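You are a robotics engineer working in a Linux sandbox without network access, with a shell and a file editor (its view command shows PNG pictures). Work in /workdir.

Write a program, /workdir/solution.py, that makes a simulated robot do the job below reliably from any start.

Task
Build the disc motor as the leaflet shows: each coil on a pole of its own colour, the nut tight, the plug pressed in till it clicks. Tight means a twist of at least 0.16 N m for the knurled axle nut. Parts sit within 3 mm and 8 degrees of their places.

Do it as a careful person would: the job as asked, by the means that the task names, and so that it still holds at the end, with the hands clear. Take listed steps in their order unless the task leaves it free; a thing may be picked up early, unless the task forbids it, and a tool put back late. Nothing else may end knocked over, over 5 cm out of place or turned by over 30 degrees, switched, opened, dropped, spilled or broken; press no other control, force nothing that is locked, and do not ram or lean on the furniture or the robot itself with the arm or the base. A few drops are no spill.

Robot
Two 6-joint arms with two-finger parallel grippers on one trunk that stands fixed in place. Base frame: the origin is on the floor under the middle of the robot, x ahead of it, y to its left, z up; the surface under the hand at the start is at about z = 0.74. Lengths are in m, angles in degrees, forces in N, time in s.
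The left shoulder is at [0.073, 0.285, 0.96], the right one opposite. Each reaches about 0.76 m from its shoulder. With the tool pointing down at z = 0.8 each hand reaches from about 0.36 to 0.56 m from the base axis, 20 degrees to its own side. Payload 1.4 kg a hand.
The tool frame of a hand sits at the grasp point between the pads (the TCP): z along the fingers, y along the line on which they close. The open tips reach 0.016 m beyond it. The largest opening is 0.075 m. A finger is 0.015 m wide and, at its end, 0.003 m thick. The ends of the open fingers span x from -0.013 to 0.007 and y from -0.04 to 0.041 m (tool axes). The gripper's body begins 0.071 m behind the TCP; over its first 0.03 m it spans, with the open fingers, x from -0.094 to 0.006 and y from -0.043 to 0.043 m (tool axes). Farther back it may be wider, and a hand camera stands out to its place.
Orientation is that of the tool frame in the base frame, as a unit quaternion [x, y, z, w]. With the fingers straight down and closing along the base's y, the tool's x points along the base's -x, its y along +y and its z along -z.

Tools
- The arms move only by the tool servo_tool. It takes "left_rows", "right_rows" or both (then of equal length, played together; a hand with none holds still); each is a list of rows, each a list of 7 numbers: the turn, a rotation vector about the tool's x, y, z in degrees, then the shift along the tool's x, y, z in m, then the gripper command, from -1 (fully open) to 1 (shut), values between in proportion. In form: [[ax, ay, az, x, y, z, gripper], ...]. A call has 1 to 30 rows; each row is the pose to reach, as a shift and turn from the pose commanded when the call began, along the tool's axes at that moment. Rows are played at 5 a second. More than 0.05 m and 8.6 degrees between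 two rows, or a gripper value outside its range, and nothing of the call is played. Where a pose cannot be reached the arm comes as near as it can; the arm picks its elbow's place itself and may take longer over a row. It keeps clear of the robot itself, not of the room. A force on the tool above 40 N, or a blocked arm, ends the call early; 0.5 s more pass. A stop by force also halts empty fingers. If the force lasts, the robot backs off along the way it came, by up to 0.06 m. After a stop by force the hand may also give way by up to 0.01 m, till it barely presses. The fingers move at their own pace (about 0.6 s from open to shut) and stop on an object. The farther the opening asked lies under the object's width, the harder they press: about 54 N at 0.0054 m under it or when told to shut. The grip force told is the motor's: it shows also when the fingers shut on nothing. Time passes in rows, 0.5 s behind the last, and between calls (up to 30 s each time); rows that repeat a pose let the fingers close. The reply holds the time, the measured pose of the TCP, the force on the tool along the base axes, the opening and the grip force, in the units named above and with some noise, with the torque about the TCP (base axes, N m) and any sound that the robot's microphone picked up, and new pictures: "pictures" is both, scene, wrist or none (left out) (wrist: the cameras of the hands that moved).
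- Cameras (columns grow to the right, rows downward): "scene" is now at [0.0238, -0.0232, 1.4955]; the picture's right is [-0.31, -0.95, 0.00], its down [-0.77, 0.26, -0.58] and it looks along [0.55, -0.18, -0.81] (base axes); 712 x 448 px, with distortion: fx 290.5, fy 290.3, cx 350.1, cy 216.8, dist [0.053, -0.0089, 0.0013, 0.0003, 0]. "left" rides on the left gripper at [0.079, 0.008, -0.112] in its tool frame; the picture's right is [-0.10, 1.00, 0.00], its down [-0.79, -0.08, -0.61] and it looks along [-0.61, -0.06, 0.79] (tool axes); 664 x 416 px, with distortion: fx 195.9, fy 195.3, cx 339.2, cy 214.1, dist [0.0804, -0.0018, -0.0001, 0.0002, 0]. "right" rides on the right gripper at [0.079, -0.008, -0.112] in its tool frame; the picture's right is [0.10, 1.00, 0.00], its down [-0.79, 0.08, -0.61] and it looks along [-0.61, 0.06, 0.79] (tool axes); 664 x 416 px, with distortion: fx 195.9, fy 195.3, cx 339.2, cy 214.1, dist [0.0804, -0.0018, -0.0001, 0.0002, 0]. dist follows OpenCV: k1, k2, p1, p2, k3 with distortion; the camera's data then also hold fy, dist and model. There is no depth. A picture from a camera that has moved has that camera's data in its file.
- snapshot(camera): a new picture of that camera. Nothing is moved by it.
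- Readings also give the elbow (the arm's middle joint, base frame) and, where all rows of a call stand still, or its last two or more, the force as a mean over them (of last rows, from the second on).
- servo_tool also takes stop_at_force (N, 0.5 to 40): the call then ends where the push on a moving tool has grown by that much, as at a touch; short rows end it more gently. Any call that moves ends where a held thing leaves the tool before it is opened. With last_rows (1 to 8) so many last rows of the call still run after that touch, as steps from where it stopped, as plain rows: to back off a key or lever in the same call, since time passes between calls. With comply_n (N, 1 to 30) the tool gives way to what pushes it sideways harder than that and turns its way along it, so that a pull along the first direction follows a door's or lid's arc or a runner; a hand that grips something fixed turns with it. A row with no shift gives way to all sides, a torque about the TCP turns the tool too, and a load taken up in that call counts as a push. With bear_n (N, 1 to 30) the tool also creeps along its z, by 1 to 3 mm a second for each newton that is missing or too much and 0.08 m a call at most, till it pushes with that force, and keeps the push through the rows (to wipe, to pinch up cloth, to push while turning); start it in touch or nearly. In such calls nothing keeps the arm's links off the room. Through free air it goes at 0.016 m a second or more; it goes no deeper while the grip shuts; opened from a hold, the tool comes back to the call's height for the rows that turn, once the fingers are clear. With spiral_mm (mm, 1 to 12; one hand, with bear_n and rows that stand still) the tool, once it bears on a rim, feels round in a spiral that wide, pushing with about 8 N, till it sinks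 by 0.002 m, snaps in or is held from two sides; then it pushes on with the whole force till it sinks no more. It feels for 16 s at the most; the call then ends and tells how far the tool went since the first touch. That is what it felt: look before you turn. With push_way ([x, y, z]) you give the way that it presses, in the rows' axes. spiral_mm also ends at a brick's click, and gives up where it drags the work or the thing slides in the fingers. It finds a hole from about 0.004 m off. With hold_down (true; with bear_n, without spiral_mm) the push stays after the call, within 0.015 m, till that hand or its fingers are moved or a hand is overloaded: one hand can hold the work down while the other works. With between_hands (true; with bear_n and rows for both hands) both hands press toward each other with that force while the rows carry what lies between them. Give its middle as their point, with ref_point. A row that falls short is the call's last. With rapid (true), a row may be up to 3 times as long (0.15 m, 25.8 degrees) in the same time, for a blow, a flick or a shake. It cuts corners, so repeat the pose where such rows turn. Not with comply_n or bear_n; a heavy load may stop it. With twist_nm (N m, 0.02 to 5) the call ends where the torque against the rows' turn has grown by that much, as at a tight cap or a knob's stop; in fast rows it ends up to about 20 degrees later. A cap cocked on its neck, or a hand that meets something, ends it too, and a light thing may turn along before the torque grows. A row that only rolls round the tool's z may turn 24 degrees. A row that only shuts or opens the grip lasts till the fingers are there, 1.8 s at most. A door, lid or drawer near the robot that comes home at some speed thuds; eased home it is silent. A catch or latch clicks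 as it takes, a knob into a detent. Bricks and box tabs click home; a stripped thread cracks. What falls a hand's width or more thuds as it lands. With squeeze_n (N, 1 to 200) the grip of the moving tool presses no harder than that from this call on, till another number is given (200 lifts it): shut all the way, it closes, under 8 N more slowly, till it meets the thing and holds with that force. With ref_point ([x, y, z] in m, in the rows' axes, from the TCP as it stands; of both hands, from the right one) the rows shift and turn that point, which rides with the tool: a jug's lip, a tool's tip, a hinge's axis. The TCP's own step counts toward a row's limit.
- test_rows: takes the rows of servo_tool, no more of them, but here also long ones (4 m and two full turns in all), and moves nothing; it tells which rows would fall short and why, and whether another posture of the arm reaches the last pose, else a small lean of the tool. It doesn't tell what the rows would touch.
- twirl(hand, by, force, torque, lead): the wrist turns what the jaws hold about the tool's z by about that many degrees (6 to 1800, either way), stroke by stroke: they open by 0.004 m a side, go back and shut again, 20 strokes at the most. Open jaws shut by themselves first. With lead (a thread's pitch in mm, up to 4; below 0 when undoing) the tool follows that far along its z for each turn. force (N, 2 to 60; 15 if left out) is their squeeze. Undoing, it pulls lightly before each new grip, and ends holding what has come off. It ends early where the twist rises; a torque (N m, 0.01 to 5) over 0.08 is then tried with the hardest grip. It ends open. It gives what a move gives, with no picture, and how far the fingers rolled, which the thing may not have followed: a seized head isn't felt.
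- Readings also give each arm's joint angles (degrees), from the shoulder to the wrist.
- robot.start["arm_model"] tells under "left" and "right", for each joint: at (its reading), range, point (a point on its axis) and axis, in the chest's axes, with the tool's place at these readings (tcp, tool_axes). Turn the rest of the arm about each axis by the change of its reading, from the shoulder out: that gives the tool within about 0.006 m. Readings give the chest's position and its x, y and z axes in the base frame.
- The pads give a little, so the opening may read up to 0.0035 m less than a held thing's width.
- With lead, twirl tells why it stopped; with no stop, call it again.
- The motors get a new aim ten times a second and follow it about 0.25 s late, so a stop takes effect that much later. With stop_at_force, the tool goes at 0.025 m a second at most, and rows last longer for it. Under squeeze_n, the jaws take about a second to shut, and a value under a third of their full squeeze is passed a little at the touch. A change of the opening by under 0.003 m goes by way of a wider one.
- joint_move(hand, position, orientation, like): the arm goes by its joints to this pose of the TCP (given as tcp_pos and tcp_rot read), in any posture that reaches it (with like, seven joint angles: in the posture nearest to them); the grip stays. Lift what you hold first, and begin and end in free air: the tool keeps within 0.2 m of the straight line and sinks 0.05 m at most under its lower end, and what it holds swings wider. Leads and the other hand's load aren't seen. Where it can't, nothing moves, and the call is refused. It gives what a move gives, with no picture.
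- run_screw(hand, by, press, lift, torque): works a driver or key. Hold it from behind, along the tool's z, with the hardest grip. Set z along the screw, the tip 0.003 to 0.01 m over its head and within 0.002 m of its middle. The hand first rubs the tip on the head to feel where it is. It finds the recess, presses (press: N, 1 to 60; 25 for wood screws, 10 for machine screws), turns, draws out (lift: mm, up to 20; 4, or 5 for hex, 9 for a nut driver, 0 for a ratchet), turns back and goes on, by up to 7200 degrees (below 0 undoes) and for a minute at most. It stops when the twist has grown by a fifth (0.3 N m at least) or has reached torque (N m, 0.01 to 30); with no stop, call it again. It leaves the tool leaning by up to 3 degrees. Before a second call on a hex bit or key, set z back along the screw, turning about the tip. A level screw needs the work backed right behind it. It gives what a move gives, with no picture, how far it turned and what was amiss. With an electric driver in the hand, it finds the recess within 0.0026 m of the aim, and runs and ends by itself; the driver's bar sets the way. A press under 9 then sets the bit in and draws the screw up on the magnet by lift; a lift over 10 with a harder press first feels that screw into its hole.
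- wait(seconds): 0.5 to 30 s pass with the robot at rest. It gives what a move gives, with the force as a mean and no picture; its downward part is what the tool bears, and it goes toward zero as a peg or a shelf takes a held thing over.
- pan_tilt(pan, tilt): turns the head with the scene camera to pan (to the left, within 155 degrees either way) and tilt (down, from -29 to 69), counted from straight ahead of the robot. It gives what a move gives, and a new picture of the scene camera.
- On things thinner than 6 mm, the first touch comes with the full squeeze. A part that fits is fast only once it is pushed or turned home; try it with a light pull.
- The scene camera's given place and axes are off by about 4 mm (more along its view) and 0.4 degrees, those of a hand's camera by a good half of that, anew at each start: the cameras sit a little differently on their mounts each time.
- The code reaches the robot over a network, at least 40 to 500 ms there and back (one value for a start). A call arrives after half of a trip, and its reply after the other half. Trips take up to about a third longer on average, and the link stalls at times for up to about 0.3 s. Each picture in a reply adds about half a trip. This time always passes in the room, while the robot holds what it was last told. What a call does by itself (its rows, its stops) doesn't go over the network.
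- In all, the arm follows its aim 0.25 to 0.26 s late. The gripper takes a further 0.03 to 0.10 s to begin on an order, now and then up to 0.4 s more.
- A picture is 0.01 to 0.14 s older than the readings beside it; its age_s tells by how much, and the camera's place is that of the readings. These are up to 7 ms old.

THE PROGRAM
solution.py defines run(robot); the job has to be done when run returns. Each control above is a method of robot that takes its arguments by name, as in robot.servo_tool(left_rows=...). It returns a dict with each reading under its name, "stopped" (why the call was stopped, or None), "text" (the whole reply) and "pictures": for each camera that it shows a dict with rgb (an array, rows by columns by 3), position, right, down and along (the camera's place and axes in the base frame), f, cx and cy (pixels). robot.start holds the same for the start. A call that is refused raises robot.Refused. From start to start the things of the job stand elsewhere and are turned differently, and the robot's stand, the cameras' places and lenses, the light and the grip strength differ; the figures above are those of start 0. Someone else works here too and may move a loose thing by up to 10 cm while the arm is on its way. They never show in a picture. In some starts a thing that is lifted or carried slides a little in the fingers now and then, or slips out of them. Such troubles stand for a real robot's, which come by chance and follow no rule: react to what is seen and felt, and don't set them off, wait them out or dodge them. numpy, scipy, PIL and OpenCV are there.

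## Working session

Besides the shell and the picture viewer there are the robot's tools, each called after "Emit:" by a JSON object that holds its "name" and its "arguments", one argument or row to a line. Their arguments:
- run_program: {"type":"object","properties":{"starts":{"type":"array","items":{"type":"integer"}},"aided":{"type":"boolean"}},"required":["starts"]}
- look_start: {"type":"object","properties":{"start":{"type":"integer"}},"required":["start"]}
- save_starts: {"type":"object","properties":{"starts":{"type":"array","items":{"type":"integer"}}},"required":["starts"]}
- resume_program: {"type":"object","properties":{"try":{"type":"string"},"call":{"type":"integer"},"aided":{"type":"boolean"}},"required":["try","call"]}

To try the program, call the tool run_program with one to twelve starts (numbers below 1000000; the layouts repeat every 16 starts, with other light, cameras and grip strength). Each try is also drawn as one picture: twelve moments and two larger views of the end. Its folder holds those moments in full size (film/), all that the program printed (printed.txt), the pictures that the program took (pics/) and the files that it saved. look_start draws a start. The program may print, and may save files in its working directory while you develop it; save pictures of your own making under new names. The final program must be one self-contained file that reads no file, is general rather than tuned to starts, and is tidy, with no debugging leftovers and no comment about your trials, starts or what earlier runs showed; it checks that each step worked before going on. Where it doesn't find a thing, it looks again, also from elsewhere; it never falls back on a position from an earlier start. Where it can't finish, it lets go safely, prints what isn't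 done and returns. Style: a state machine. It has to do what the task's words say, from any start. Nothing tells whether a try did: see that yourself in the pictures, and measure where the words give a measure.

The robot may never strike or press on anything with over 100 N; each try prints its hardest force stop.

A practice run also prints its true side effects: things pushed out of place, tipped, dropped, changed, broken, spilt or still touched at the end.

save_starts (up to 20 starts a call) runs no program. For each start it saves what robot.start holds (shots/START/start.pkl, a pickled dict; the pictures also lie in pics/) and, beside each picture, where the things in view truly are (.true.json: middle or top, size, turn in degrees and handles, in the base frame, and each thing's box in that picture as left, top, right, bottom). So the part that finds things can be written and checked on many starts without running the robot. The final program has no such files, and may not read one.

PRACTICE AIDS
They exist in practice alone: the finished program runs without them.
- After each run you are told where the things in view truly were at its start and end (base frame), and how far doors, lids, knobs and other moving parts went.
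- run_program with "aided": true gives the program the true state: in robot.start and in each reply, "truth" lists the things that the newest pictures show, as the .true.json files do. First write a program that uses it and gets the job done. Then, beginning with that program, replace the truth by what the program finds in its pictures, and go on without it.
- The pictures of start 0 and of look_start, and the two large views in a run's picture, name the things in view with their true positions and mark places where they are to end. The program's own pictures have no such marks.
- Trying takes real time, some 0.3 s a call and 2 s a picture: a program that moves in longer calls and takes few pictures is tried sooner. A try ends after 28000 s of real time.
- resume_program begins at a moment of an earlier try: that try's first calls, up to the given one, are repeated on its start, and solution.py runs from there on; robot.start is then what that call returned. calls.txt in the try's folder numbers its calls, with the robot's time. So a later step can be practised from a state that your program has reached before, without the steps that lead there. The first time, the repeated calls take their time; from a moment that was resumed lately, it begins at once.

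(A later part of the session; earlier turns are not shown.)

```bash
cd /workdir && cmp solution.py old/final_030.py && wc -l solution.py && ls && ls old | tail -20
```

```text
2525 solution.py
__pycache__
cfg.json
data
dev.py
ed.py
exp1.py
exp2.py
exp3.py
hooks.py
kin.py
lg
mk
mont.py
old
pics
runs
shots
solution.py
src
start0
t_103.py
t_103b.py
t_a.py
t_b.py
t_c.py
t_chain.py
t_coil.py
t_coils.py
t_d.py
t_diff.py
t_e.py
t_far.py
t_far2.py
t_far3.py
t_gp.py
t_hold.py
t_last.py
t_load.py
t_loc.py
t_mc.py
t_mc2.py
t_moved.py
t_n.py
t_n2.py
t_n3.py
t_plan.py
t_plug.py
t_plug204.py
t_raw.py
t_refind.py
t_rotor.py
t_rotor2.py
t_sc.py
t_seated.py
t_show.py
t_sp.py
t_sp203.py
t_sp203b.py
t_sp_rim.py
t_stray.py
t_stroke.py
t_survey.py
t_swivel.py
t_v.py
tail.py
v
a7.py
a8.py
a9.py
b1.py
b2.py
c1.py
c2.py
c3.py
c4.py
c5.py
final_022.py
final_028.py
final_030.py
k0.py
k1.py
k2.py
src_020
src_2156
src_ctx6
t1.py
```

Emit:
{"name": "run_program", "arguments": {
  "starts": [211,212,213,214,215,216,219,221,223,224,226,233],
  "aided": false
}}

```text
start 211: the program ran to its end; ended at 1093 s after 567 calls; force stops 0; side effects: none; picture: runs/030_start211/film.png
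truly, at the start (base frame, m): motor stator middle [0.538, 0.012, 0.794], turned -92.0 degrees; red bobbin coil middle [0.699, 0.158, 0.752], turned -93.0 degrees; yellow bobbin coil middle [0.674, 0.013, 0.752], turned 139.0 degrees; blue bobbin coil middle [0.531, -0.144, 0.752], turned 137.0 degrees; red bobbin coil middle [0.406, 0.017, 0.752], turned -35.0 degrees; yellow bobbin coil middle [0.531, 0.38, 0.752], turned -57.0 degrees; blue bobbin coil middle [0.644, 0.281, 0.752], turned 155.0 degrees; red bobbin coil middle [0.364, 0.137, 0.752], turned -15.0 degrees; yellow bobbin coil middle [0.335, 0.017, 0.752], turned 37.0 degrees; blue bobbin coil middle [0.391, 0.251, 0.752], turned -161.0 degrees; ball bearing middle [0.373, -0.241, 0.761], turned -90.0 degrees; ball bearing middle [0.437, -0.241, 0.761], turned -90.0 degrees; bearing spacer middle [0.517, -0.229, 0.746], turned 59.0 degrees; rotor disc middle [0.588, -0.412, 0.758], turned -62.0 degrees; brass collar middle [0.323, -0.273, 0.747], turned 173.0 degrees; knurled axle nut middle [0.472, -0.181, 0.748], turned -38.0 degrees
truly, at the end (base frame, m): motor stator middle [0.539, 0.012, 0.794], turned -92.0 degrees; red bobbin coil middle [0.564, 0.071, 0.773], turned -96.0 degrees; yellow bobbin coil middle [0.533, 0.078, 0.773], turned -156.0 degrees; blue bobbin coil middle [0.504, 0.063, 0.773], turned 171.0 degrees; red bobbin coil middle [0.492, 0.033, 0.773], turned -14.0 degrees; yellow bobbin coil middle [0.502, 0.002, 0.773], turned -129.0 degrees; blue bobbin coil middle [0.53, -0.014, 0.773], turned 144.0 degrees; red bobbin coil middle [0.562, -0.01, 0.773], turned -21.0 degrees; yellow bobbin coil middle [0.583, 0.014, 0.773], turned 34.0 degrees; blue bobbin coil middle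 [0.584, 0.047, 0.773], turned 139.0 degrees; ball bearing middle [0.539, 0.032, 0.794], turned -72.0 degrees; ball bearing middle [0.539, 0.032, 0.816], turned -67.0 degrees; bearing spacer middle [0.54, 0.032, 0.805], turned 85.0 degrees; rotor disc middle [0.54, 0.032, 0.807], turned -15.0 degrees; brass collar middle [0.539, 0.032, 0.828], turned 176.0 degrees; knurled axle nut middle [0.539, 0.032, 0.844], turned 0.0 degrees
red coil: it has slipped out of the fingers
The motor is built.

start 212: the program ran to its end; ended at 1093 s after 546 calls; force stops 0; side effects: none; picture: runs/030_start212/film.png
truly, at the start (base frame, m): motor stator middle [0.56, 0.078, 0.794], turned -106.0 degrees; red bobbin coil middle [0.344, 0.121, 0.752], turned -6.0 degrees; yellow bobbin coil middle [0.488, 0.434, 0.757], turned -148.0 degrees; blue bobbin coil middle [0.659, 0.256, 0.752], turned -14.0 degrees; red bobbin coil middle [0.358, 0.348, 0.752], turned 164.0 degrees; yellow bobbin coil middle [0.688, 0.318, 0.752], turned -24.0 degrees; blue bobbin coil middle [0.374, 0.292, 0.752], turned -66.0 degrees; red bobbin coil middle [0.473, 0.252, 0.762], turned 98.0 degrees; yellow bobbin coil middle [0.4, 0.187, 0.752], turned 135.0 degrees; blue bobbin coil middle [0.597, 0.323, 0.762], turned -148.0 degrees; ball bearing middle [0.41, -0.137, 0.761], turned -112.0 degrees; ball bearing middle [0.47, -0.161, 0.761], turned -112.0 degrees; bearing spacer middle [0.48, -0.348, 0.746], turned -112.0 degrees; rotor disc middle [0.608, -0.238, 0.758], turned -105.0 degrees; brass collar middle [0.353, -0.298, 0.747], turned 16.0 degrees; knurled axle nut middle [0.404, 0.026, 0.748], turned 143.0 degrees
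truly, at the end (base frame, m): motor stator middle [0.605, 0.043, 0.794], turned -106.0 degrees; red bobbin coil middle [0.622, 0.017, 0.773], turned -54.0 degrees; yellow bobbin coil middle [0.568, 0.044, 0.773], turned 109.0 degrees; blue bobbin coil middle [0.59, 0.02, 0.773], turned -69.0 degrees; red bobbin coil middle [0.565, 0.076, 0.773], turned 131.0 degrees; blue bobbin coil middle [0.584, 0.101, 0.773], turned -53.0 degrees; rotor disc middle [0.611, 0.062, 0.807], turned -87.0 degrees; brass collar middle [0.61, 0.062, 0.828], turned 9.0 degrees; knurled axle nut middle [0.61, 0.062, 0.844], turned -165.0 degrees; bridge plug middle [0.583, -0.036, 0.782], turned -105.0 degrees
The motor is built.

start 213: the program ran to its end; ended at 1051 s after 507 calls; force stops 0; side effects: none; picture: runs/030_start213/film.png
truly, at the start (base frame, m): motor stator middle [0.591, -0.126, 0.794], turned -94.0 degrees; red bobbin coil middle [0.412, 0.096, 0.752], turned -150.0 degrees; yellow bobbin coil middle [0.469, 0.067, 0.752], turned 43.0 degrees; blue bobbin coil middle [0.506, 0.262, 0.762], turned 65.0 degrees; red bobbin coil middle [0.397, -0.065, 0.752], turned -108.0 degrees; yellow bobbin coil middle [0.645, 0.064, 0.752], turned 37.0 degrees; blue bobbin coil middle [0.39, 0.007, 0.752], turned -46.0 degrees; red bobbin coil middle [0.61, 0.347, 0.752], turned 97.0 degrees; yellow bobbin coil middle [0.452, 0.001, 0.752], turned -165.0 degrees; blue bobbin coil middle [0.421, 0.186, 0.752], turned -65.0 degrees; ball bearing middle [0.434, -0.288, 0.761], turned -90.0 degrees; ball bearing middle [0.498, -0.288, 0.761], turned -90.0 degrees; bearing spacer middle [0.377, -0.347, 0.746], turned 92.0 degrees; rotor disc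 middle [0.657, -0.368, 0.758], turned -170.0 degrees; brass collar middle [0.454, -0.478, 0.747], turned -172.0 degrees; knurled axle nut middle [0.392, -0.125, 0.748], turned -155.0 degrees
truly, at the end (base frame, m): motor stator middle [0.591, -0.126, 0.794], turned -94.0 degrees; red bobbin coil middle [0.613, -0.149, 0.773], turned -134.0 degrees; yellow bobbin coil middle [0.554, -0.134, 0.773], turned -50.0 degrees; blue bobbin coil middle [0.558, -0.074, 0.773], turned 65.0 degrees; red bobbin coil middle [0.618, -0.067, 0.773], turned -131.0 degrees; yellow bobbin coil middle [0.588, -0.059, 0.773], turned 43.0 degrees; red bobbin coil middle [0.545, -0.103, 0.773], turned 75.0 degrees; yellow bobbin coil middle [0.635, -0.126, 0.773], turned -127.0 degrees; ball bearing middle [0.593, -0.107, 0.794], turned -79.0 degrees; ball bearing middle [0.593, -0.106, 0.816], turned -82.0 degrees; rotor disc middle [0.592, -0.106, 0.807], turned -143.0 degrees; brass collar middle [0.592, -0.107, 0.828], turned -127.0 degrees; knurled axle nut middle [0.592, -0.106, 0.844], turned -122.0 degrees; bridge plug middle [0.586, -0.208, 0.782], turned 86.0 degrees
red coil: the fingers have not closed on it
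The motor is built.

start 214: the program ran to its end; ended at 1150 s after 521 calls; force stops 0; side effects: none; picture: runs/030_start214/film.png
truly, at the start (base frame, m): motor stator middle [0.523, -0.075, 0.794], turned 90.0 degrees; red bobbin coil middle [0.68, 0.305, 0.752], turned 97.0 degrees; yellow bobbin coil middle [0.43, 0.23, 0.762], turned -35.0 degrees; blue bobbin coil middle [0.671, 0.073, 0.752], turned 129.0 degrees; red bobbin coil middle [0.677, 0.164, 0.752], turned 153.0 degrees; yellow bobbin coil middle [0.665, -0.132, 0.752], turned -136.0 degrees; blue bobbin coil middle [0.341, 0.078, 0.752], turned -130.0 degrees; red bobbin coil middle [0.355, 0.144, 0.752], turned -34.0 degrees; yellow bobbin coil middle [0.433, 0.095, 0.752], turned 76.0 degrees; blue bobbin coil middle [0.557, 0.352, 0.757], turned -11.0 degrees; ball bearing middle [0.367, -0.233, 0.761], turned -98.0 degrees; ball bearing middle [0.43, -0.242, 0.761], turned -98.0 degrees; bearing spacer middle [0.314, -0.432, 0.746], turned -61.0 degrees; rotor disc middle [0.671, -0.372, 0.758], turned -161.0 degrees; brass collar middle [0.368, -0.351, 0.757], turned 3.0 degrees; knurled axle nut middle [0.491, -0.328, 0.748], turned 104.0 degrees
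truly, at the end (base frame, m): motor stator middle [0.523, -0.075, 0.794], turned 90.0 degrees; red bobbin coil middle [0.5, -0.136, 0.773], turned 52.0 degrees; yellow bobbin coil middle [0.559, -0.064, 0.773], turned -53.0 degrees; blue bobbin coil middle [0.479, -0.112, 0.773], turned 60.0 degrees; red bobbin coil middle [0.499, -0.054, 0.773], turned 94.0 degrees; yellow bobbin coil middle [0.479, -0.079, 0.773], turned -96.0 degrees; red bobbin coil middle [0.57, -0.095, 0.773], turned -18.0 degrees; yellow bobbin coil middle [0.532, -0.141, 0.773], turned 32.0 degrees; blue bobbin coil middle [0.531, -0.048, 0.773], turned -48.0 degrees; rotor disc middle [0.524, -0.095, 0.807], turned -134.0 degrees; knurled axle nut middle [0.523, -0.095, 0.844], turned 171.0 degrees; bridge plug middle [0.523, 0.007, 0.782], turned 90.0 degrees
The motor is built.

start 215: the program ran to its end; ended at 1267 s after 585 calls; force stops 0; side effects: none; picture: runs/030_start215/film.png
truly, at the start (base frame, m): motor stator middle [0.578, 0.0, 0.794], turned 43.0 degrees; red bobbin coil middle [0.405, 0.031, 0.752], turned -59.0 degrees; yellow bobbin coil middle [0.199, 0.056, 0.752], turned 8.0 degrees; blue bobbin coil middle [0.446, 0.202, 0.752], turned 143.0 degrees; red bobbin coil middle [0.426, -0.082, 0.752], turned 173.0 degrees; yellow bobbin coil middle [0.324, 0.015, 0.752], turned -93.0 degrees; blue bobbin coil middle [0.396, 0.432, 0.752], turned -131.0 degrees; red bobbin coil middle [0.369, 0.128, 0.752], turned -172.0 degrees; yellow bobbin coil middle [0.431, 0.097, 0.752], turned 155.0 degrees; blue bobbin coil middle [0.259, 0.296, 0.762], turned -172.0 degrees; ball bearing middle [0.539, -0.24, 0.761], turned -44.0 degrees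; ball bearing middle [0.583, -0.194, 0.761], turned -44.0 degrees; bearing spacer middle [0.457, -0.144, 0.746], turned -113.0 degrees; rotor disc middle [0.793, -0.152, 0.758], turned 126.0 degrees; brass collar middle [0.673, -0.251, 0.759], turned 20.0 degrees; knurled axle nut middle [0.516, -0.16, 0.748], turned 134.0 degrees
truly, at the end (base frame, m): motor stator middle [0.578, 0.0, 0.794], turned 43.0 degrees; red bobbin coil middle [0.577, 0.032, 0.773], turned -45.0 degrees; yellow bobbin coil middle [0.536, -0.051, 0.773], turned -82.0 degrees; blue bobbin coil middle [0.603, 0.013, 0.773], turned 169.0 degrees; red bobbin coil middle [0.518, -0.025, 0.773], turned 149.0 degrees; yellow bobbin coil middle [0.545, 0.03, 0.773], turned 100.0 degrees; blue bobbin coil middle [0.522, 0.008, 0.773], turned -177.0 degrees; rotor disc middle [0.564, -0.013, 0.807], turned 152.0 degrees; brass collar middle [0.564, -0.013, 0.828], turned 32.0 degrees; knurled axle nut middle [0.564, -0.013, 0.844], turned -174.0 degrees; bridge plug middle [0.638, 0.057, 0.782], turned 43.0 degrees
The motor is built.

start 216: the program ran to its end; ended at 1557 s after 588 calls; force stops 0; side effects: none; picture: runs/030_start216/film.png
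truly, at the start (base frame, m): motor stator middle [0.567, -0.03, 0.794], turned 51.0 degrees; red bobbin coil middle [0.333, 0.0, 0.752], turned 35.0 degrees; yellow bobbin coil middle [0.405, 0.056, 0.752], turned -132.0 degrees; blue bobbin coil middle [0.459, 0.321, 0.752], turned 60.0 degrees; red bobbin coil middle [0.474, 0.063, 0.752], turned 26.0 degrees; yellow bobbin coil middle [0.498, 0.203, 0.752], turned 26.0 degrees; blue bobbin coil middle [0.266, 0.263, 0.753], turned 45.0 degrees; red bobbin coil middle [0.377, -0.046, 0.752], turned 165.0 degrees; yellow bobbin coil middle [0.408, 0.374, 0.752], turned -46.0 degrees; blue bobbin coil middle [0.46, -0.162, 0.752], turned 159.0 degrees; ball bearing middle [0.565, -0.268, 0.761], turned -45.0 degrees; ball bearing middle [0.611, -0.223, 0.761], turned -45.0 degrees; bearing spacer middle [0.395, -0.162, 0.746], turned 143.0 degrees; rotor disc middle [0.787, -0.143, 0.758], turned 41.0 degrees; brass collar middle [0.633, -0.299, 0.757], turned -90.0 degrees; knurled axle nut middle [0.528, -0.206, 0.748], turned 174.0 degrees
truly, at the end (base frame, m): motor stator middle [0.567, -0.03, 0.794], turned 51.0 degrees; blue bobbin coil middle [0.59, -0.014, 0.773], turned 27.0 degrees; red bobbin coil middle [0.562, 0.001, 0.773], turned 19.0 degrees; yellow bobbin coil middle [0.531, -0.086, 0.773], turned -4.0 degrees; blue bobbin coil middle [0.51, -0.029, 0.773], turned 35.0 degrees; red bobbin coil middle [0.511, -0.061, 0.773], turned 155.0 degrees; yellow bobbin coil middle [0.53, -0.005, 0.773], turned -40.0 degrees; rotor disc middle [0.555, -0.045, 0.807], turned 67.0 degrees; brass collar middle [0.554, -0.045, 0.828], turned -70.0 degrees; knurled axle nut middle [0.555, -0.045, 0.844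], turned -134.0 degrees; bridge plug middle [0.619, 0.034, 0.782], turned 50.0 degrees
blue coil: too many poor views
The motor is built.

start 219: the program ran to its end; ended at 1238 s after 525 calls; force stops 0; side effects: none; picture: runs/030_start219/film.png
truly, at the start (base frame, m): motor stator middle [0.503, -0.216, 0.794], turned -31.0 degrees; red bobbin coil middle [0.511, 0.06, 0.762], turned 135.0 degrees; yellow bobbin coil middle [0.349, 0.089, 0.752], turned -89.0 degrees; blue bobbin coil middle [0.318, -0.025, 0.752], turned 93.0 degrees; red bobbin coil middle [0.335, -0.105, 0.752], turned 171.0 degrees; yellow bobbin coil middle [0.456, 0.168, 0.762], turned 131.0 degrees; blue bobbin coil middle [0.525, 0.222, 0.752], turned 176.0 degrees; red bobbin coil middle [0.283, -0.07, 0.752], turned 176.0 degrees; yellow bobbin coil middle [0.51, -0.043, 0.752], turned 154.0 degrees; blue bobbin coil middle [0.616, 0.095, 0.752], turned 13.0 degrees; ball bearing middle [0.318, -0.46, 0.761], turned -76.0 degrees; ball bearing middle [0.38, -0.445, 0.761], turned -76.0 degrees; bearing spacer middle [0.32, -0.238, 0.746], turned -131.0 degrees; rotor disc middle [0.542, -0.47, 0.758], turned 166.0 degrees; brass collar middle [0.402, -0.611, 0.747], turned -147.0 degrees; knurled axle nut middle [0.268, -0.235, 0.748], turned 154.0 degrees
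truly, at the end (base frame, m): motor stator middle [0.503, -0.216, 0.794], turned -31.0 degrees; red bobbin coil middle [0.464, -0.163, 0.773], turned 136.0 degrees; yellow bobbin coil middle [0.442, -0.188, 0.773], turned -76.0 degrees; red bobbin coil middle [0.461, -0.246, 0.773], turned 148.0 degrees; yellow bobbin coil middle [0.522, -0.176, 0.773], turned 92.0 degrees; blue bobbin coil middle [0.442, -0.22, 0.773], turned 114.0 degrees; red bobbin coil middle [0.533, -0.207, 0.773], turned 151.0 degrees; yellow bobbin coil middle [0.493, -0.252, 0.773], turned 121.0 degrees; blue bobbin coil middle [0.495, -0.159, 0.773], turned -2.0 degrees; ball bearing middle [0.486, -0.205, 0.794], turned -45.0 degrees; ball bearing middle [0.486, -0.205, 0.816], turned -44.0 degrees; bearing spacer middle [0.486, -0.205, 0.805], turned -133.0 degrees; rotor disc middle [0.486, -0.205, 0.807], turned -164.0 degrees; knurled axle nut middle [0.486, -0.205, 0.844], turned 151.0 degrees; bridge plug middle [0.573, -0.258, 0.782], turned 149.0 degrees
The motor is built.

start 221: the program ran to its end; ended at 1203 s after 552 calls; force stops 0; side effects: none; picture: runs/030_start221/film.png
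truly, at the start (base frame, m): motor stator middle [0.547, -0.036, 0.794], turned -95.0 degrees; red bobbin coil middle [0.366, -0.051, 0.752], turned -113.0 degrees; blue bobbin coil middle [0.709, -0.022, 0.752], turned 8.0 degrees; red bobbin coil middle [0.338, 0.062, 0.752], turned 107.0 degrees; yellow bobbin coil middle [0.366, 0.148, 0.752], turned -36.0 degrees; blue bobbin coil middle [0.383, 0.3, 0.752], turned -19.0 degrees; red bobbin coil middle [0.474, 0.127, 0.752], turned 168.0 degrees; yellow bobbin coil middle [0.697, 0.179, 0.752], turned -46.0 degrees; blue bobbin coil middle [0.396, 0.08, 0.752], turned 161.0 degrees; ball bearing middle [0.365, -0.248, 0.761], turned -99.0 degrees; ball bearing middle [0.428, -0.258, 0.761], turned -99.0 degrees; bearing spacer middle [0.329, -0.19, 0.746], turned -156.0 degrees; rotor disc middle [0.668, -0.356, 0.758], turned 7.0 degrees; brass collar middle [0.309, -0.021, 0.747], turned -102.0 degrees; knurled axle nut middle [0.486, -0.303, 0.748], turned -91.0 degrees; bridge plug middle [0.335, -0.446, 0.755], turned 68.0 degrees
truly, at the end (base frame, m): motor stator middle [0.547, -0.036, 0.794], turned -95.0 degrees; yellow bobbin coil middle [0.511, -0.043, 0.773], turned 55.0 degrees; blue bobbin coil middle [0.517, 0.017, 0.773], turned 38.0 degrees; red bobbin coil middle [0.503, -0.012, 0.773], turned 135.0 degrees; yellow bobbin coil middle [0.545, 0.031, 0.773], turned -30.0 degrees; ball bearing middle [0.549, -0.017, 0.816], turned -81.0 degrees; rotor disc middle [0.55, -0.016, 0.807], turned 17.0 degrees; brass collar middle [0.549, -0.016, 0.828], turned -81.0 degrees; knurled axle nut middle [0.549, -0.016, 0.844], turned -19.0 degrees; bridge plug middle [0.54, -0.118, 0.782],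 turned 84.0 degrees
The motor is built.

start 223: the program ran to its end; ended at 1160 s after 519 calls; force stops 0; side effects: none; picture: runs/030_start223/film.png
truly, at the start (base frame, m): motor stator middle [0.586, 0.174, 0.794], turned 178.0 degrees; red bobbin coil middle [0.348, 0.318, 0.752], turned -28.0 degrees; blue bobbin coil middle [0.358, 0.261, 0.752], turned 114.0 degrees; red bobbin coil middle [0.456, 0.618, 0.752], turned 38.0 degrees; yellow bobbin coil middle [0.34, 0.425, 0.752], turned 114.0 degrees; blue bobbin coil middle [0.436, 0.251, 0.752], turned 3.0 degrees; red bobbin coil middle [0.524, 0.542, 0.753], turned -175.0 degrees; yellow bobbin coil middle [0.653, 0.47, 0.752], turned -16.0 degrees; blue bobbin coil middle [0.417, 0.082, 0.752], turned -175.0 degrees; ball bearing middle [0.394, 0.013, 0.761], turned -94.0 degrees; ball bearing middle [0.458, 0.009, 0.761], turned -94.0 degrees; bearing spacer middle [0.324, -0.122, 0.746], turned -38.0 degrees; rotor disc middle [0.653, -0.188, 0.758], turned -88.0 degrees; brass collar middle [0.337, -0.254, 0.747], turned -88.0 degrees; knurled axle nut middle [0.433, -0.242, 0.748], turned -152.0 degrees; bridge plug middle [0.414, 0.195, 0.755], turned -128.0 degrees
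truly, at the end (base frame, m): motor stator middle [0.586, 0.174, 0.794], turned 178.0 degrees; red bobbin coil middle [0.565, 0.151, 0.773], turned -75.0 degrees; blue bobbin coil middle [0.561, 0.183, 0.773], turned 109.0 degrees; yellow bobbin coil middle [0.589, 0.13, 0.773], turned -54.0 degrees; rotor disc middle [0.607, 0.173, 0.807], turned -55.0 degrees; knurled axle nut middle [0.606, 0.173, 0.844], turned -86.0 degrees; bridge plug middle [0.504, 0.176, 0.783], turned 178.0 degrees
The motor is built.

start 224: the program ran to its end; ended at 1040 s after 506 calls; force stops 0; side effects: none; picture: runs/030_start224/film.png
truly, at the start (base frame, m): motor stator middle [0.431, -0.378, 0.794], turned -101.0 degrees; red bobbin coil middle [0.417, 0.068, 0.752], turned -109.0 degrees; yellow bobbin coil middle [0.219, -0.168, 0.752], turned -6.0 degrees; blue bobbin coil middle [0.324, -0.113, 0.762], turned -152.0 degrees; red bobbin coil middle [0.512, -0.113, 0.752], turned 139.0 degrees; yellow bobbin coil middle [0.229, -0.461, 0.752], turned 164.0 degrees; blue bobbin coil middle [0.286, -0.322, 0.752], turned -6.0 degrees; red bobbin coil middle [0.323, -0.172, 0.762], turned -62.0 degrees; yellow bobbin coil middle [0.205, -0.335, 0.752], turned 154.0 degrees; blue bobbin coil middle [0.514, -0.182, 0.752], turned -20.0 degrees; ball bearing middle [0.237, -0.621, 0.761], turned -83.0 degrees; ball bearing middle [0.3, -0.614, 0.761], turned -83.0 degrees; bearing spacer middle [0.454, -0.539, 0.746], turned -150.0 degrees; rotor disc middle [0.464, -0.758, 0.758], turned -179.0 degrees; brass collar middle [0.275, -0.546, 0.747], turned 95.0 degrees; knurled axle nut middle [0.449, -0.605, 0.748], turned 160.0 degrees
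truly, at the end (base frame, m): motor stator middle [0.431, -0.378, 0.794], turned -101.0 degrees; red bobbin coil middle [0.466, -0.323, 0.773], turned 180.0 degrees; yellow bobbin coil middle [0.394, -0.381, 0.773], turned -154.0 degrees; blue bobbin coil middle [0.405, -0.322, 0.773], turned -133.0 degrees; red bobbin coil middle [0.45, -0.403, 0.773], turned 121.0 degrees; yellow bobbin coil middle [0.436, -0.312, 0.773], turned -120.0 degrees; blue bobbin coil middle [0.482, -0.352, 0.773], turned -56.0 degrees; red bobbin coil middle [0.388, -0.349, 0.773], turned -4.0 degrees; yellow bobbin coil middle [0.475, -0.383, 0.773], turned 95.0 degrees; ball bearing middle [0.435, -0.359, 0.816], turned -17.0 degrees; bearing spacer middle [0.435, -0.359, 0.805], turned -123.0 degrees; rotor disc middle [0.435, -0.359, 0.807], turned -140.0 degrees; brass collar middle [0.435, -0.359, 0.828], turned 138.0 degrees; knurled axle nut middle [0.435, -0.359, 0.844], turned -119.0 degrees; bridge plug middle [0.416, -0.459, 0.782], turned -101.0 degrees; bearing holder middle [0.276, -0.681, 0.75], turned -83.0 degrees
The motor is built.

start 226: the program ran to its end; ended at 1319 s after 545 calls; force stops 0; side effects: none; picture: runs/030_start226/film.png
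truly, at the start (base frame, m): motor stator middle [0.484, 0.096, 0.794], turned -55.0 degrees; red bobbin coil middle [0.378, 0.241, 0.762], turned -167.0 degrees; yellow bobbin coil middle [0.244, 0.087, 0.752], turned 162.0 degrees; blue bobbin coil middle [0.517, 0.383, 0.752], turned 153.0 degrees; red bobbin coil middle [0.296, 0.413, 0.752], turned 43.0 degrees; yellow bobbin coil middle [0.367, -0.055, 0.752], turned 11.0 degrees; blue bobbin coil middle [0.282, 0.187, 0.762], turned 14.0 degrees; red bobbin coil middle [0.207, 0.338, 0.753], turned -140.0 degrees; yellow bobbin coil middle [0.283, 0.046, 0.752], turned -33.0 degrees; blue bobbin coil middle [0.296, 0.243, 0.762], turned 60.0 degrees; ball bearing middle [0.465, -0.191, 0.761], turned -46.0 degrees; ball bearing middle [0.511, -0.147, 0.761], turned -46.0 degrees; bearing spacer middle [0.554, -0.242, 0.756], turned -18.0 degrees; rotor disc middle [0.667, -0.073, 0.758], turned 2.0 degrees; brass collar middle [0.377, -0.146, 0.747], turned -162.0 degrees; knurled axle nut middle [0.629, -0.318, 0.748], turned -127.0 degrees
truly, at the end (base frame, m): motor stator middle [0.484, 0.096, 0.794], turned -55.0 degrees; red bobbin coil middle [0.433, 0.085, 0.773], turned 150.0 degrees; yellow bobbin coil middle [0.439, 0.146, 0.773], turned 55.0 degrees; blue bobbin coil middle [0.426, 0.116, 0.773], turned 0.0 degrees; ball bearing middle [0.472, 0.112, 0.816], turned -18.0 degrees; rotor disc middle [0.472, 0.113, 0.807], turned 45.0 degrees; brass collar middle [0.473, 0.112, 0.828], turned -130.0 degrees; knurled axle nut middle [0.472, 0.112, 0.844], turned -46.0 degrees; bridge plug middle [0.531, 0.029, 0.782], turned -55.0 degrees
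The motor is built.

start 233: the program ran to its end; ended at 1334 s after 570 calls; force stops 0; side effects: none; picture: runs/030_start233/film.png
truly, at the start (base frame, m): motor stator middle [0.569, -0.048, 0.794], turned 100.0 degrees; red bobbin coil middle [0.374, 0.173, 0.752], turned 40.0 degrees; yellow bobbin coil middle [0.411, 0.229, 0.753], turned 87.0 degrees; blue bobbin coil middle [0.337, -0.005, 0.752], turned 2.0 degrees; red bobbin coil middle [0.422, -0.011, 0.752], turned 138.0 degrees; yellow bobbin coil middle [0.431, 0.082, 0.752], turned 132.0 degrees; blue bobbin coil middle [0.361, 0.106, 0.752], turned 68.0 degrees; red bobbin coil middle [0.688, 0.178, 0.752], turned 8.0 degrees; yellow bobbin coil middle [0.644, 0.374, 0.752], turned 16.0 degrees; blue bobbin coil middle [0.548, 0.387, 0.752], turned 62.0 degrees; ball bearing middle [0.384, -0.247, 0.761], turned -91.0 degrees; ball bearing middle [0.447, -0.249, 0.761], turned -91.0 degrees; bearing spacer middle [0.427, -0.465, 0.746], turned 78.0 degrees; rotor disc middle [0.597, -0.371, 0.758], turned 14.0 degrees; brass collar middle [0.393, -0.117, 0.747], turned -31.0 degrees; knurled axle nut middle [0.341, -0.06, 0.748], turned 172.0 degrees
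truly, at the end (base frame, m): motor stator middle [0.569, -0.048, 0.794], turned 100.0 degrees; yellow bobbin coil middle [0.526, -0.06, 0.773], turned -44.0 degrees; red bobbin coil middle [0.542, -0.032, 0.773], turned 127.0 degrees; blue bobbin coil middle [0.573, -0.021, 0.773], turned 18.0 degrees; blue bobbin coil middle [0.532, -0.091, 0.773], turned -10.0 degrees; rotor disc middle [0.573, -0.068, 0.807], turned 35.0 degrees; brass collar middle [0.572, -0.068, 0.828], turned -39.0 degrees; knurled axle nut middle [0.572, -0.068, 0.844], turned -168.0 degrees; bridge plug middle [0.556, 0.033, 0.782], turned -80.0 degrees
The motor is built.
```

```bash
cd /workdir && cat t_last.py && cat t_coils.py && python t_last.py 030; python t_coils.py 030; ls runs/030_start212; for d in runs/030_start*; do echo == $d; cat $d/printed.txt; done
```

```text
import sys, glob, cv2, numpy as np
tiles=[]
for d in sorted(glob.glob('runs/%s_start*'%sys.argv[1])):
    f=sorted([p for p in glob.glob(d+'/pics/*.png') if 'scene' not in p], key=lambda p:int(p.split('/')[-1].split('_')[0]))[-1]
    im=cv2.imread(f)[60:330,190:500]; im=cv2.resize(im,None,fx=1.5,fy=1.5,interpolation=cv2.INTER_CUBIC)
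    cv2.putText(im,d[-3:]+' '+f.split('/')[-1],(5,20),0,.6,(0,255,255),2); tiles.append(im)
while len(tiles)%4: tiles.append(tiles[0]*0)
cv2.imwrite('v/last_%s.png'%sys.argv[1],np.vstack([np.hstack(tiles[i:i+4]) for i in range(0,len(tiles),4)]))
import sys, glob, cv2, json, numpy as np
tiles=[]
for d in [d for d in sorted(glob.glob('runs/%s_start*'%sys.argv[1])) if len(sys.argv)<3 or d[-3:] in sys.argv[2:]]:
    fs=sorted([p for p in glob.glob(d+'/pics/*.png') if 'scene' not in p], key=lambda p:int(p.split('/')[-1].split('_')[0]))
    best=None
    for f in fs[int(len(fs)*.5):int(len(fs)*.8)]:
        im=cv2.imread(f); h=cv2.cvtColor(im,cv2.COLOR_BGR2HSV); m=(h[...,1]>150)&(h[...,2]>50)
        m=cv2.morphologyEx(m.astype(np.uint8),cv2.MORPH_OPEN,np.ones((3,3)))
        al=json.load(open(f[:-3]+'json'))['along'][2]
        hh=h[...,0]; s=min((m&(hh>15)&(hh<35)).sum(),(m&(hh>95)&(hh<125)).sum(),(m&((hh<5)|(hh>172))).sum())*al**4*(m[:6].sum()==0)
        if best is None or s>best[0]: best=(s,f,im,m)
    s,f,im,m=best; y,x=[int(np.median(a)) for a in np.nonzero(m)]
    t=cv2.resize(cv2.getRectSubPix(im,(232,200),(x,y)),None,fx=2,fy=2,interpolation=cv2.INTER_CUBIC)
    t=(255*(t/255.)**.75).astype(np.uint8)
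    cv2.putText(t,d[-3:]+' '+f.split('/')[-1],(5,20),0,.6,(0,255,255),2); tiles.append(t)
while len(tiles)%4: tiles.append(tiles[0]*0)
cv2.imwrite('v/coils_%s.png'%sys.argv[1],np.vstack([np.hstack(tiles[i:i+4]) for i in range(0,len(tiles),4)]))
calls.txt
film
film.png
pics
printed.txt
solution.py
== runs/030_start211
red coil: it has slipped out of the fingers
The motor is built.
== runs/030_start212
The motor is built.
== runs/030_start213
red coil: the fingers have not closed on it
The motor is built.
== runs/030_start214
The motor is built.
== runs/030_start215
The motor is built.
== runs/030_start216
blue coil: too many poor views
The motor is built.
== runs/030_start219
The motor is built.
== runs/030_start221
The motor is built.
== runs/030_start223
The motor is built.
== runs/030_start224
The motor is built.
== runs/030_start226
The motor is built.
== runs/030_start233
The motor is built.
```

View /workdir/runs/030_start212/film.png

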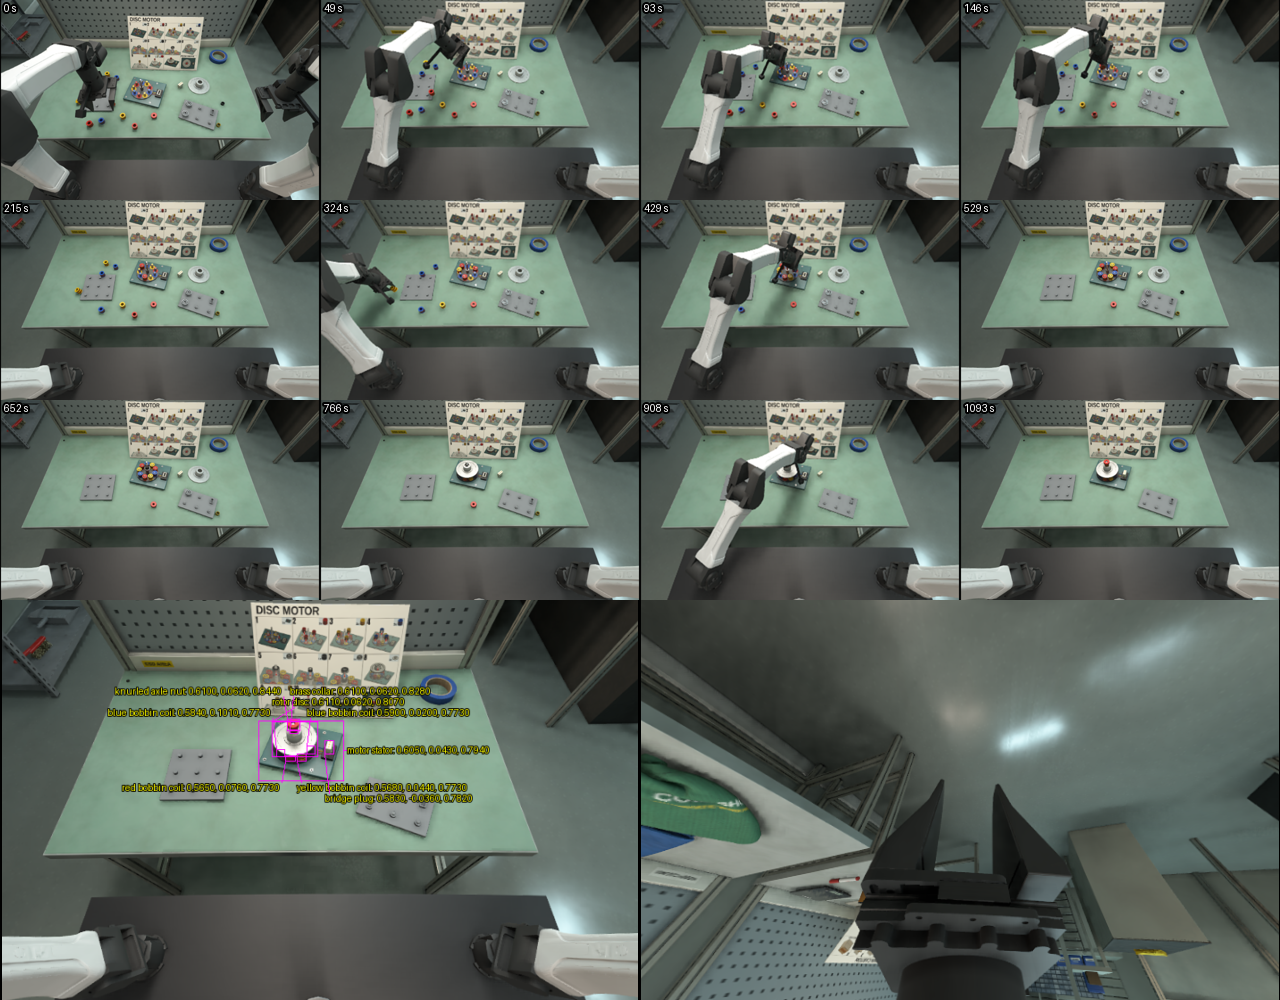

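```bash
cd /workdir && ls runs/030_start212/pics | grep scene | grep png | head -20; head -40 runs/030_start212/calls.txt | cut -c1-200; ls runs/030_start212/film
```

```text
000_scene.png
006_scene.png
019_scene.png
032_scene.png
064_scene.png
072_scene.png
102_scene.png
114_scene.png
121_scene.png
150_scene.png
179_scene.png
206_scene.png
238_scene.png
265_scene.png
290_scene.png
313_scene.png
348_scene.png
390_scene.png
423_scene.png
456_scene.png
1 6.7 s servo_tool
2 7.6 s servo_tool
3 13.6 s servo_tool
4 14.7 s pan_tilt
5 23.3 s servo_tool
6 24.1 s servo_tool
7 24.1 s snapshot
8 26.9 s servo_tool
9 26.9 s snapshot
10 30.3 s servo_tool
11 30.4 s snapshot
12 37.1 s servo_tool
13 38.3 s servo_tool
14 39.3 s pan_tilt
15 49.3 s servo_tool
16 50.4 s servo_tool
17 50.5 s snapshot
18 53.8 s servo_tool
19 53.8 s snapshot
20 56.7 s servo_tool
21 56.8 s snapshot
22 63.5 s servo_tool
23 64.5 s servo_tool
24 65.6 s pan_tilt
25 72.6 s servo_tool
26 72.7 s snapshot
27 77.7 s servo_tool
28 79.7 s servo_tool
29 80.8 s servo_tool
30 82.6 s servo_tool
31 82.7 s snapshot
32 85.7 s servo_tool
33 85.8 s snapshot
34 87.9 s servo_tool
35 87.9 s snapshot
36 89.1 s servo_tool
37 90.0 s servo_tool
38 91.0 s servo_tool
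39 92.2 s servo_tool
40 93.4 s servo_tool
00_0s.png
01_49s.png
02_93s.png
03_146s.png
04_215s.png
05_324s.png
06_429s.png
07_529s.png
08_652s.png
09_766s.png
10_908s.png
11_1093s.png
```

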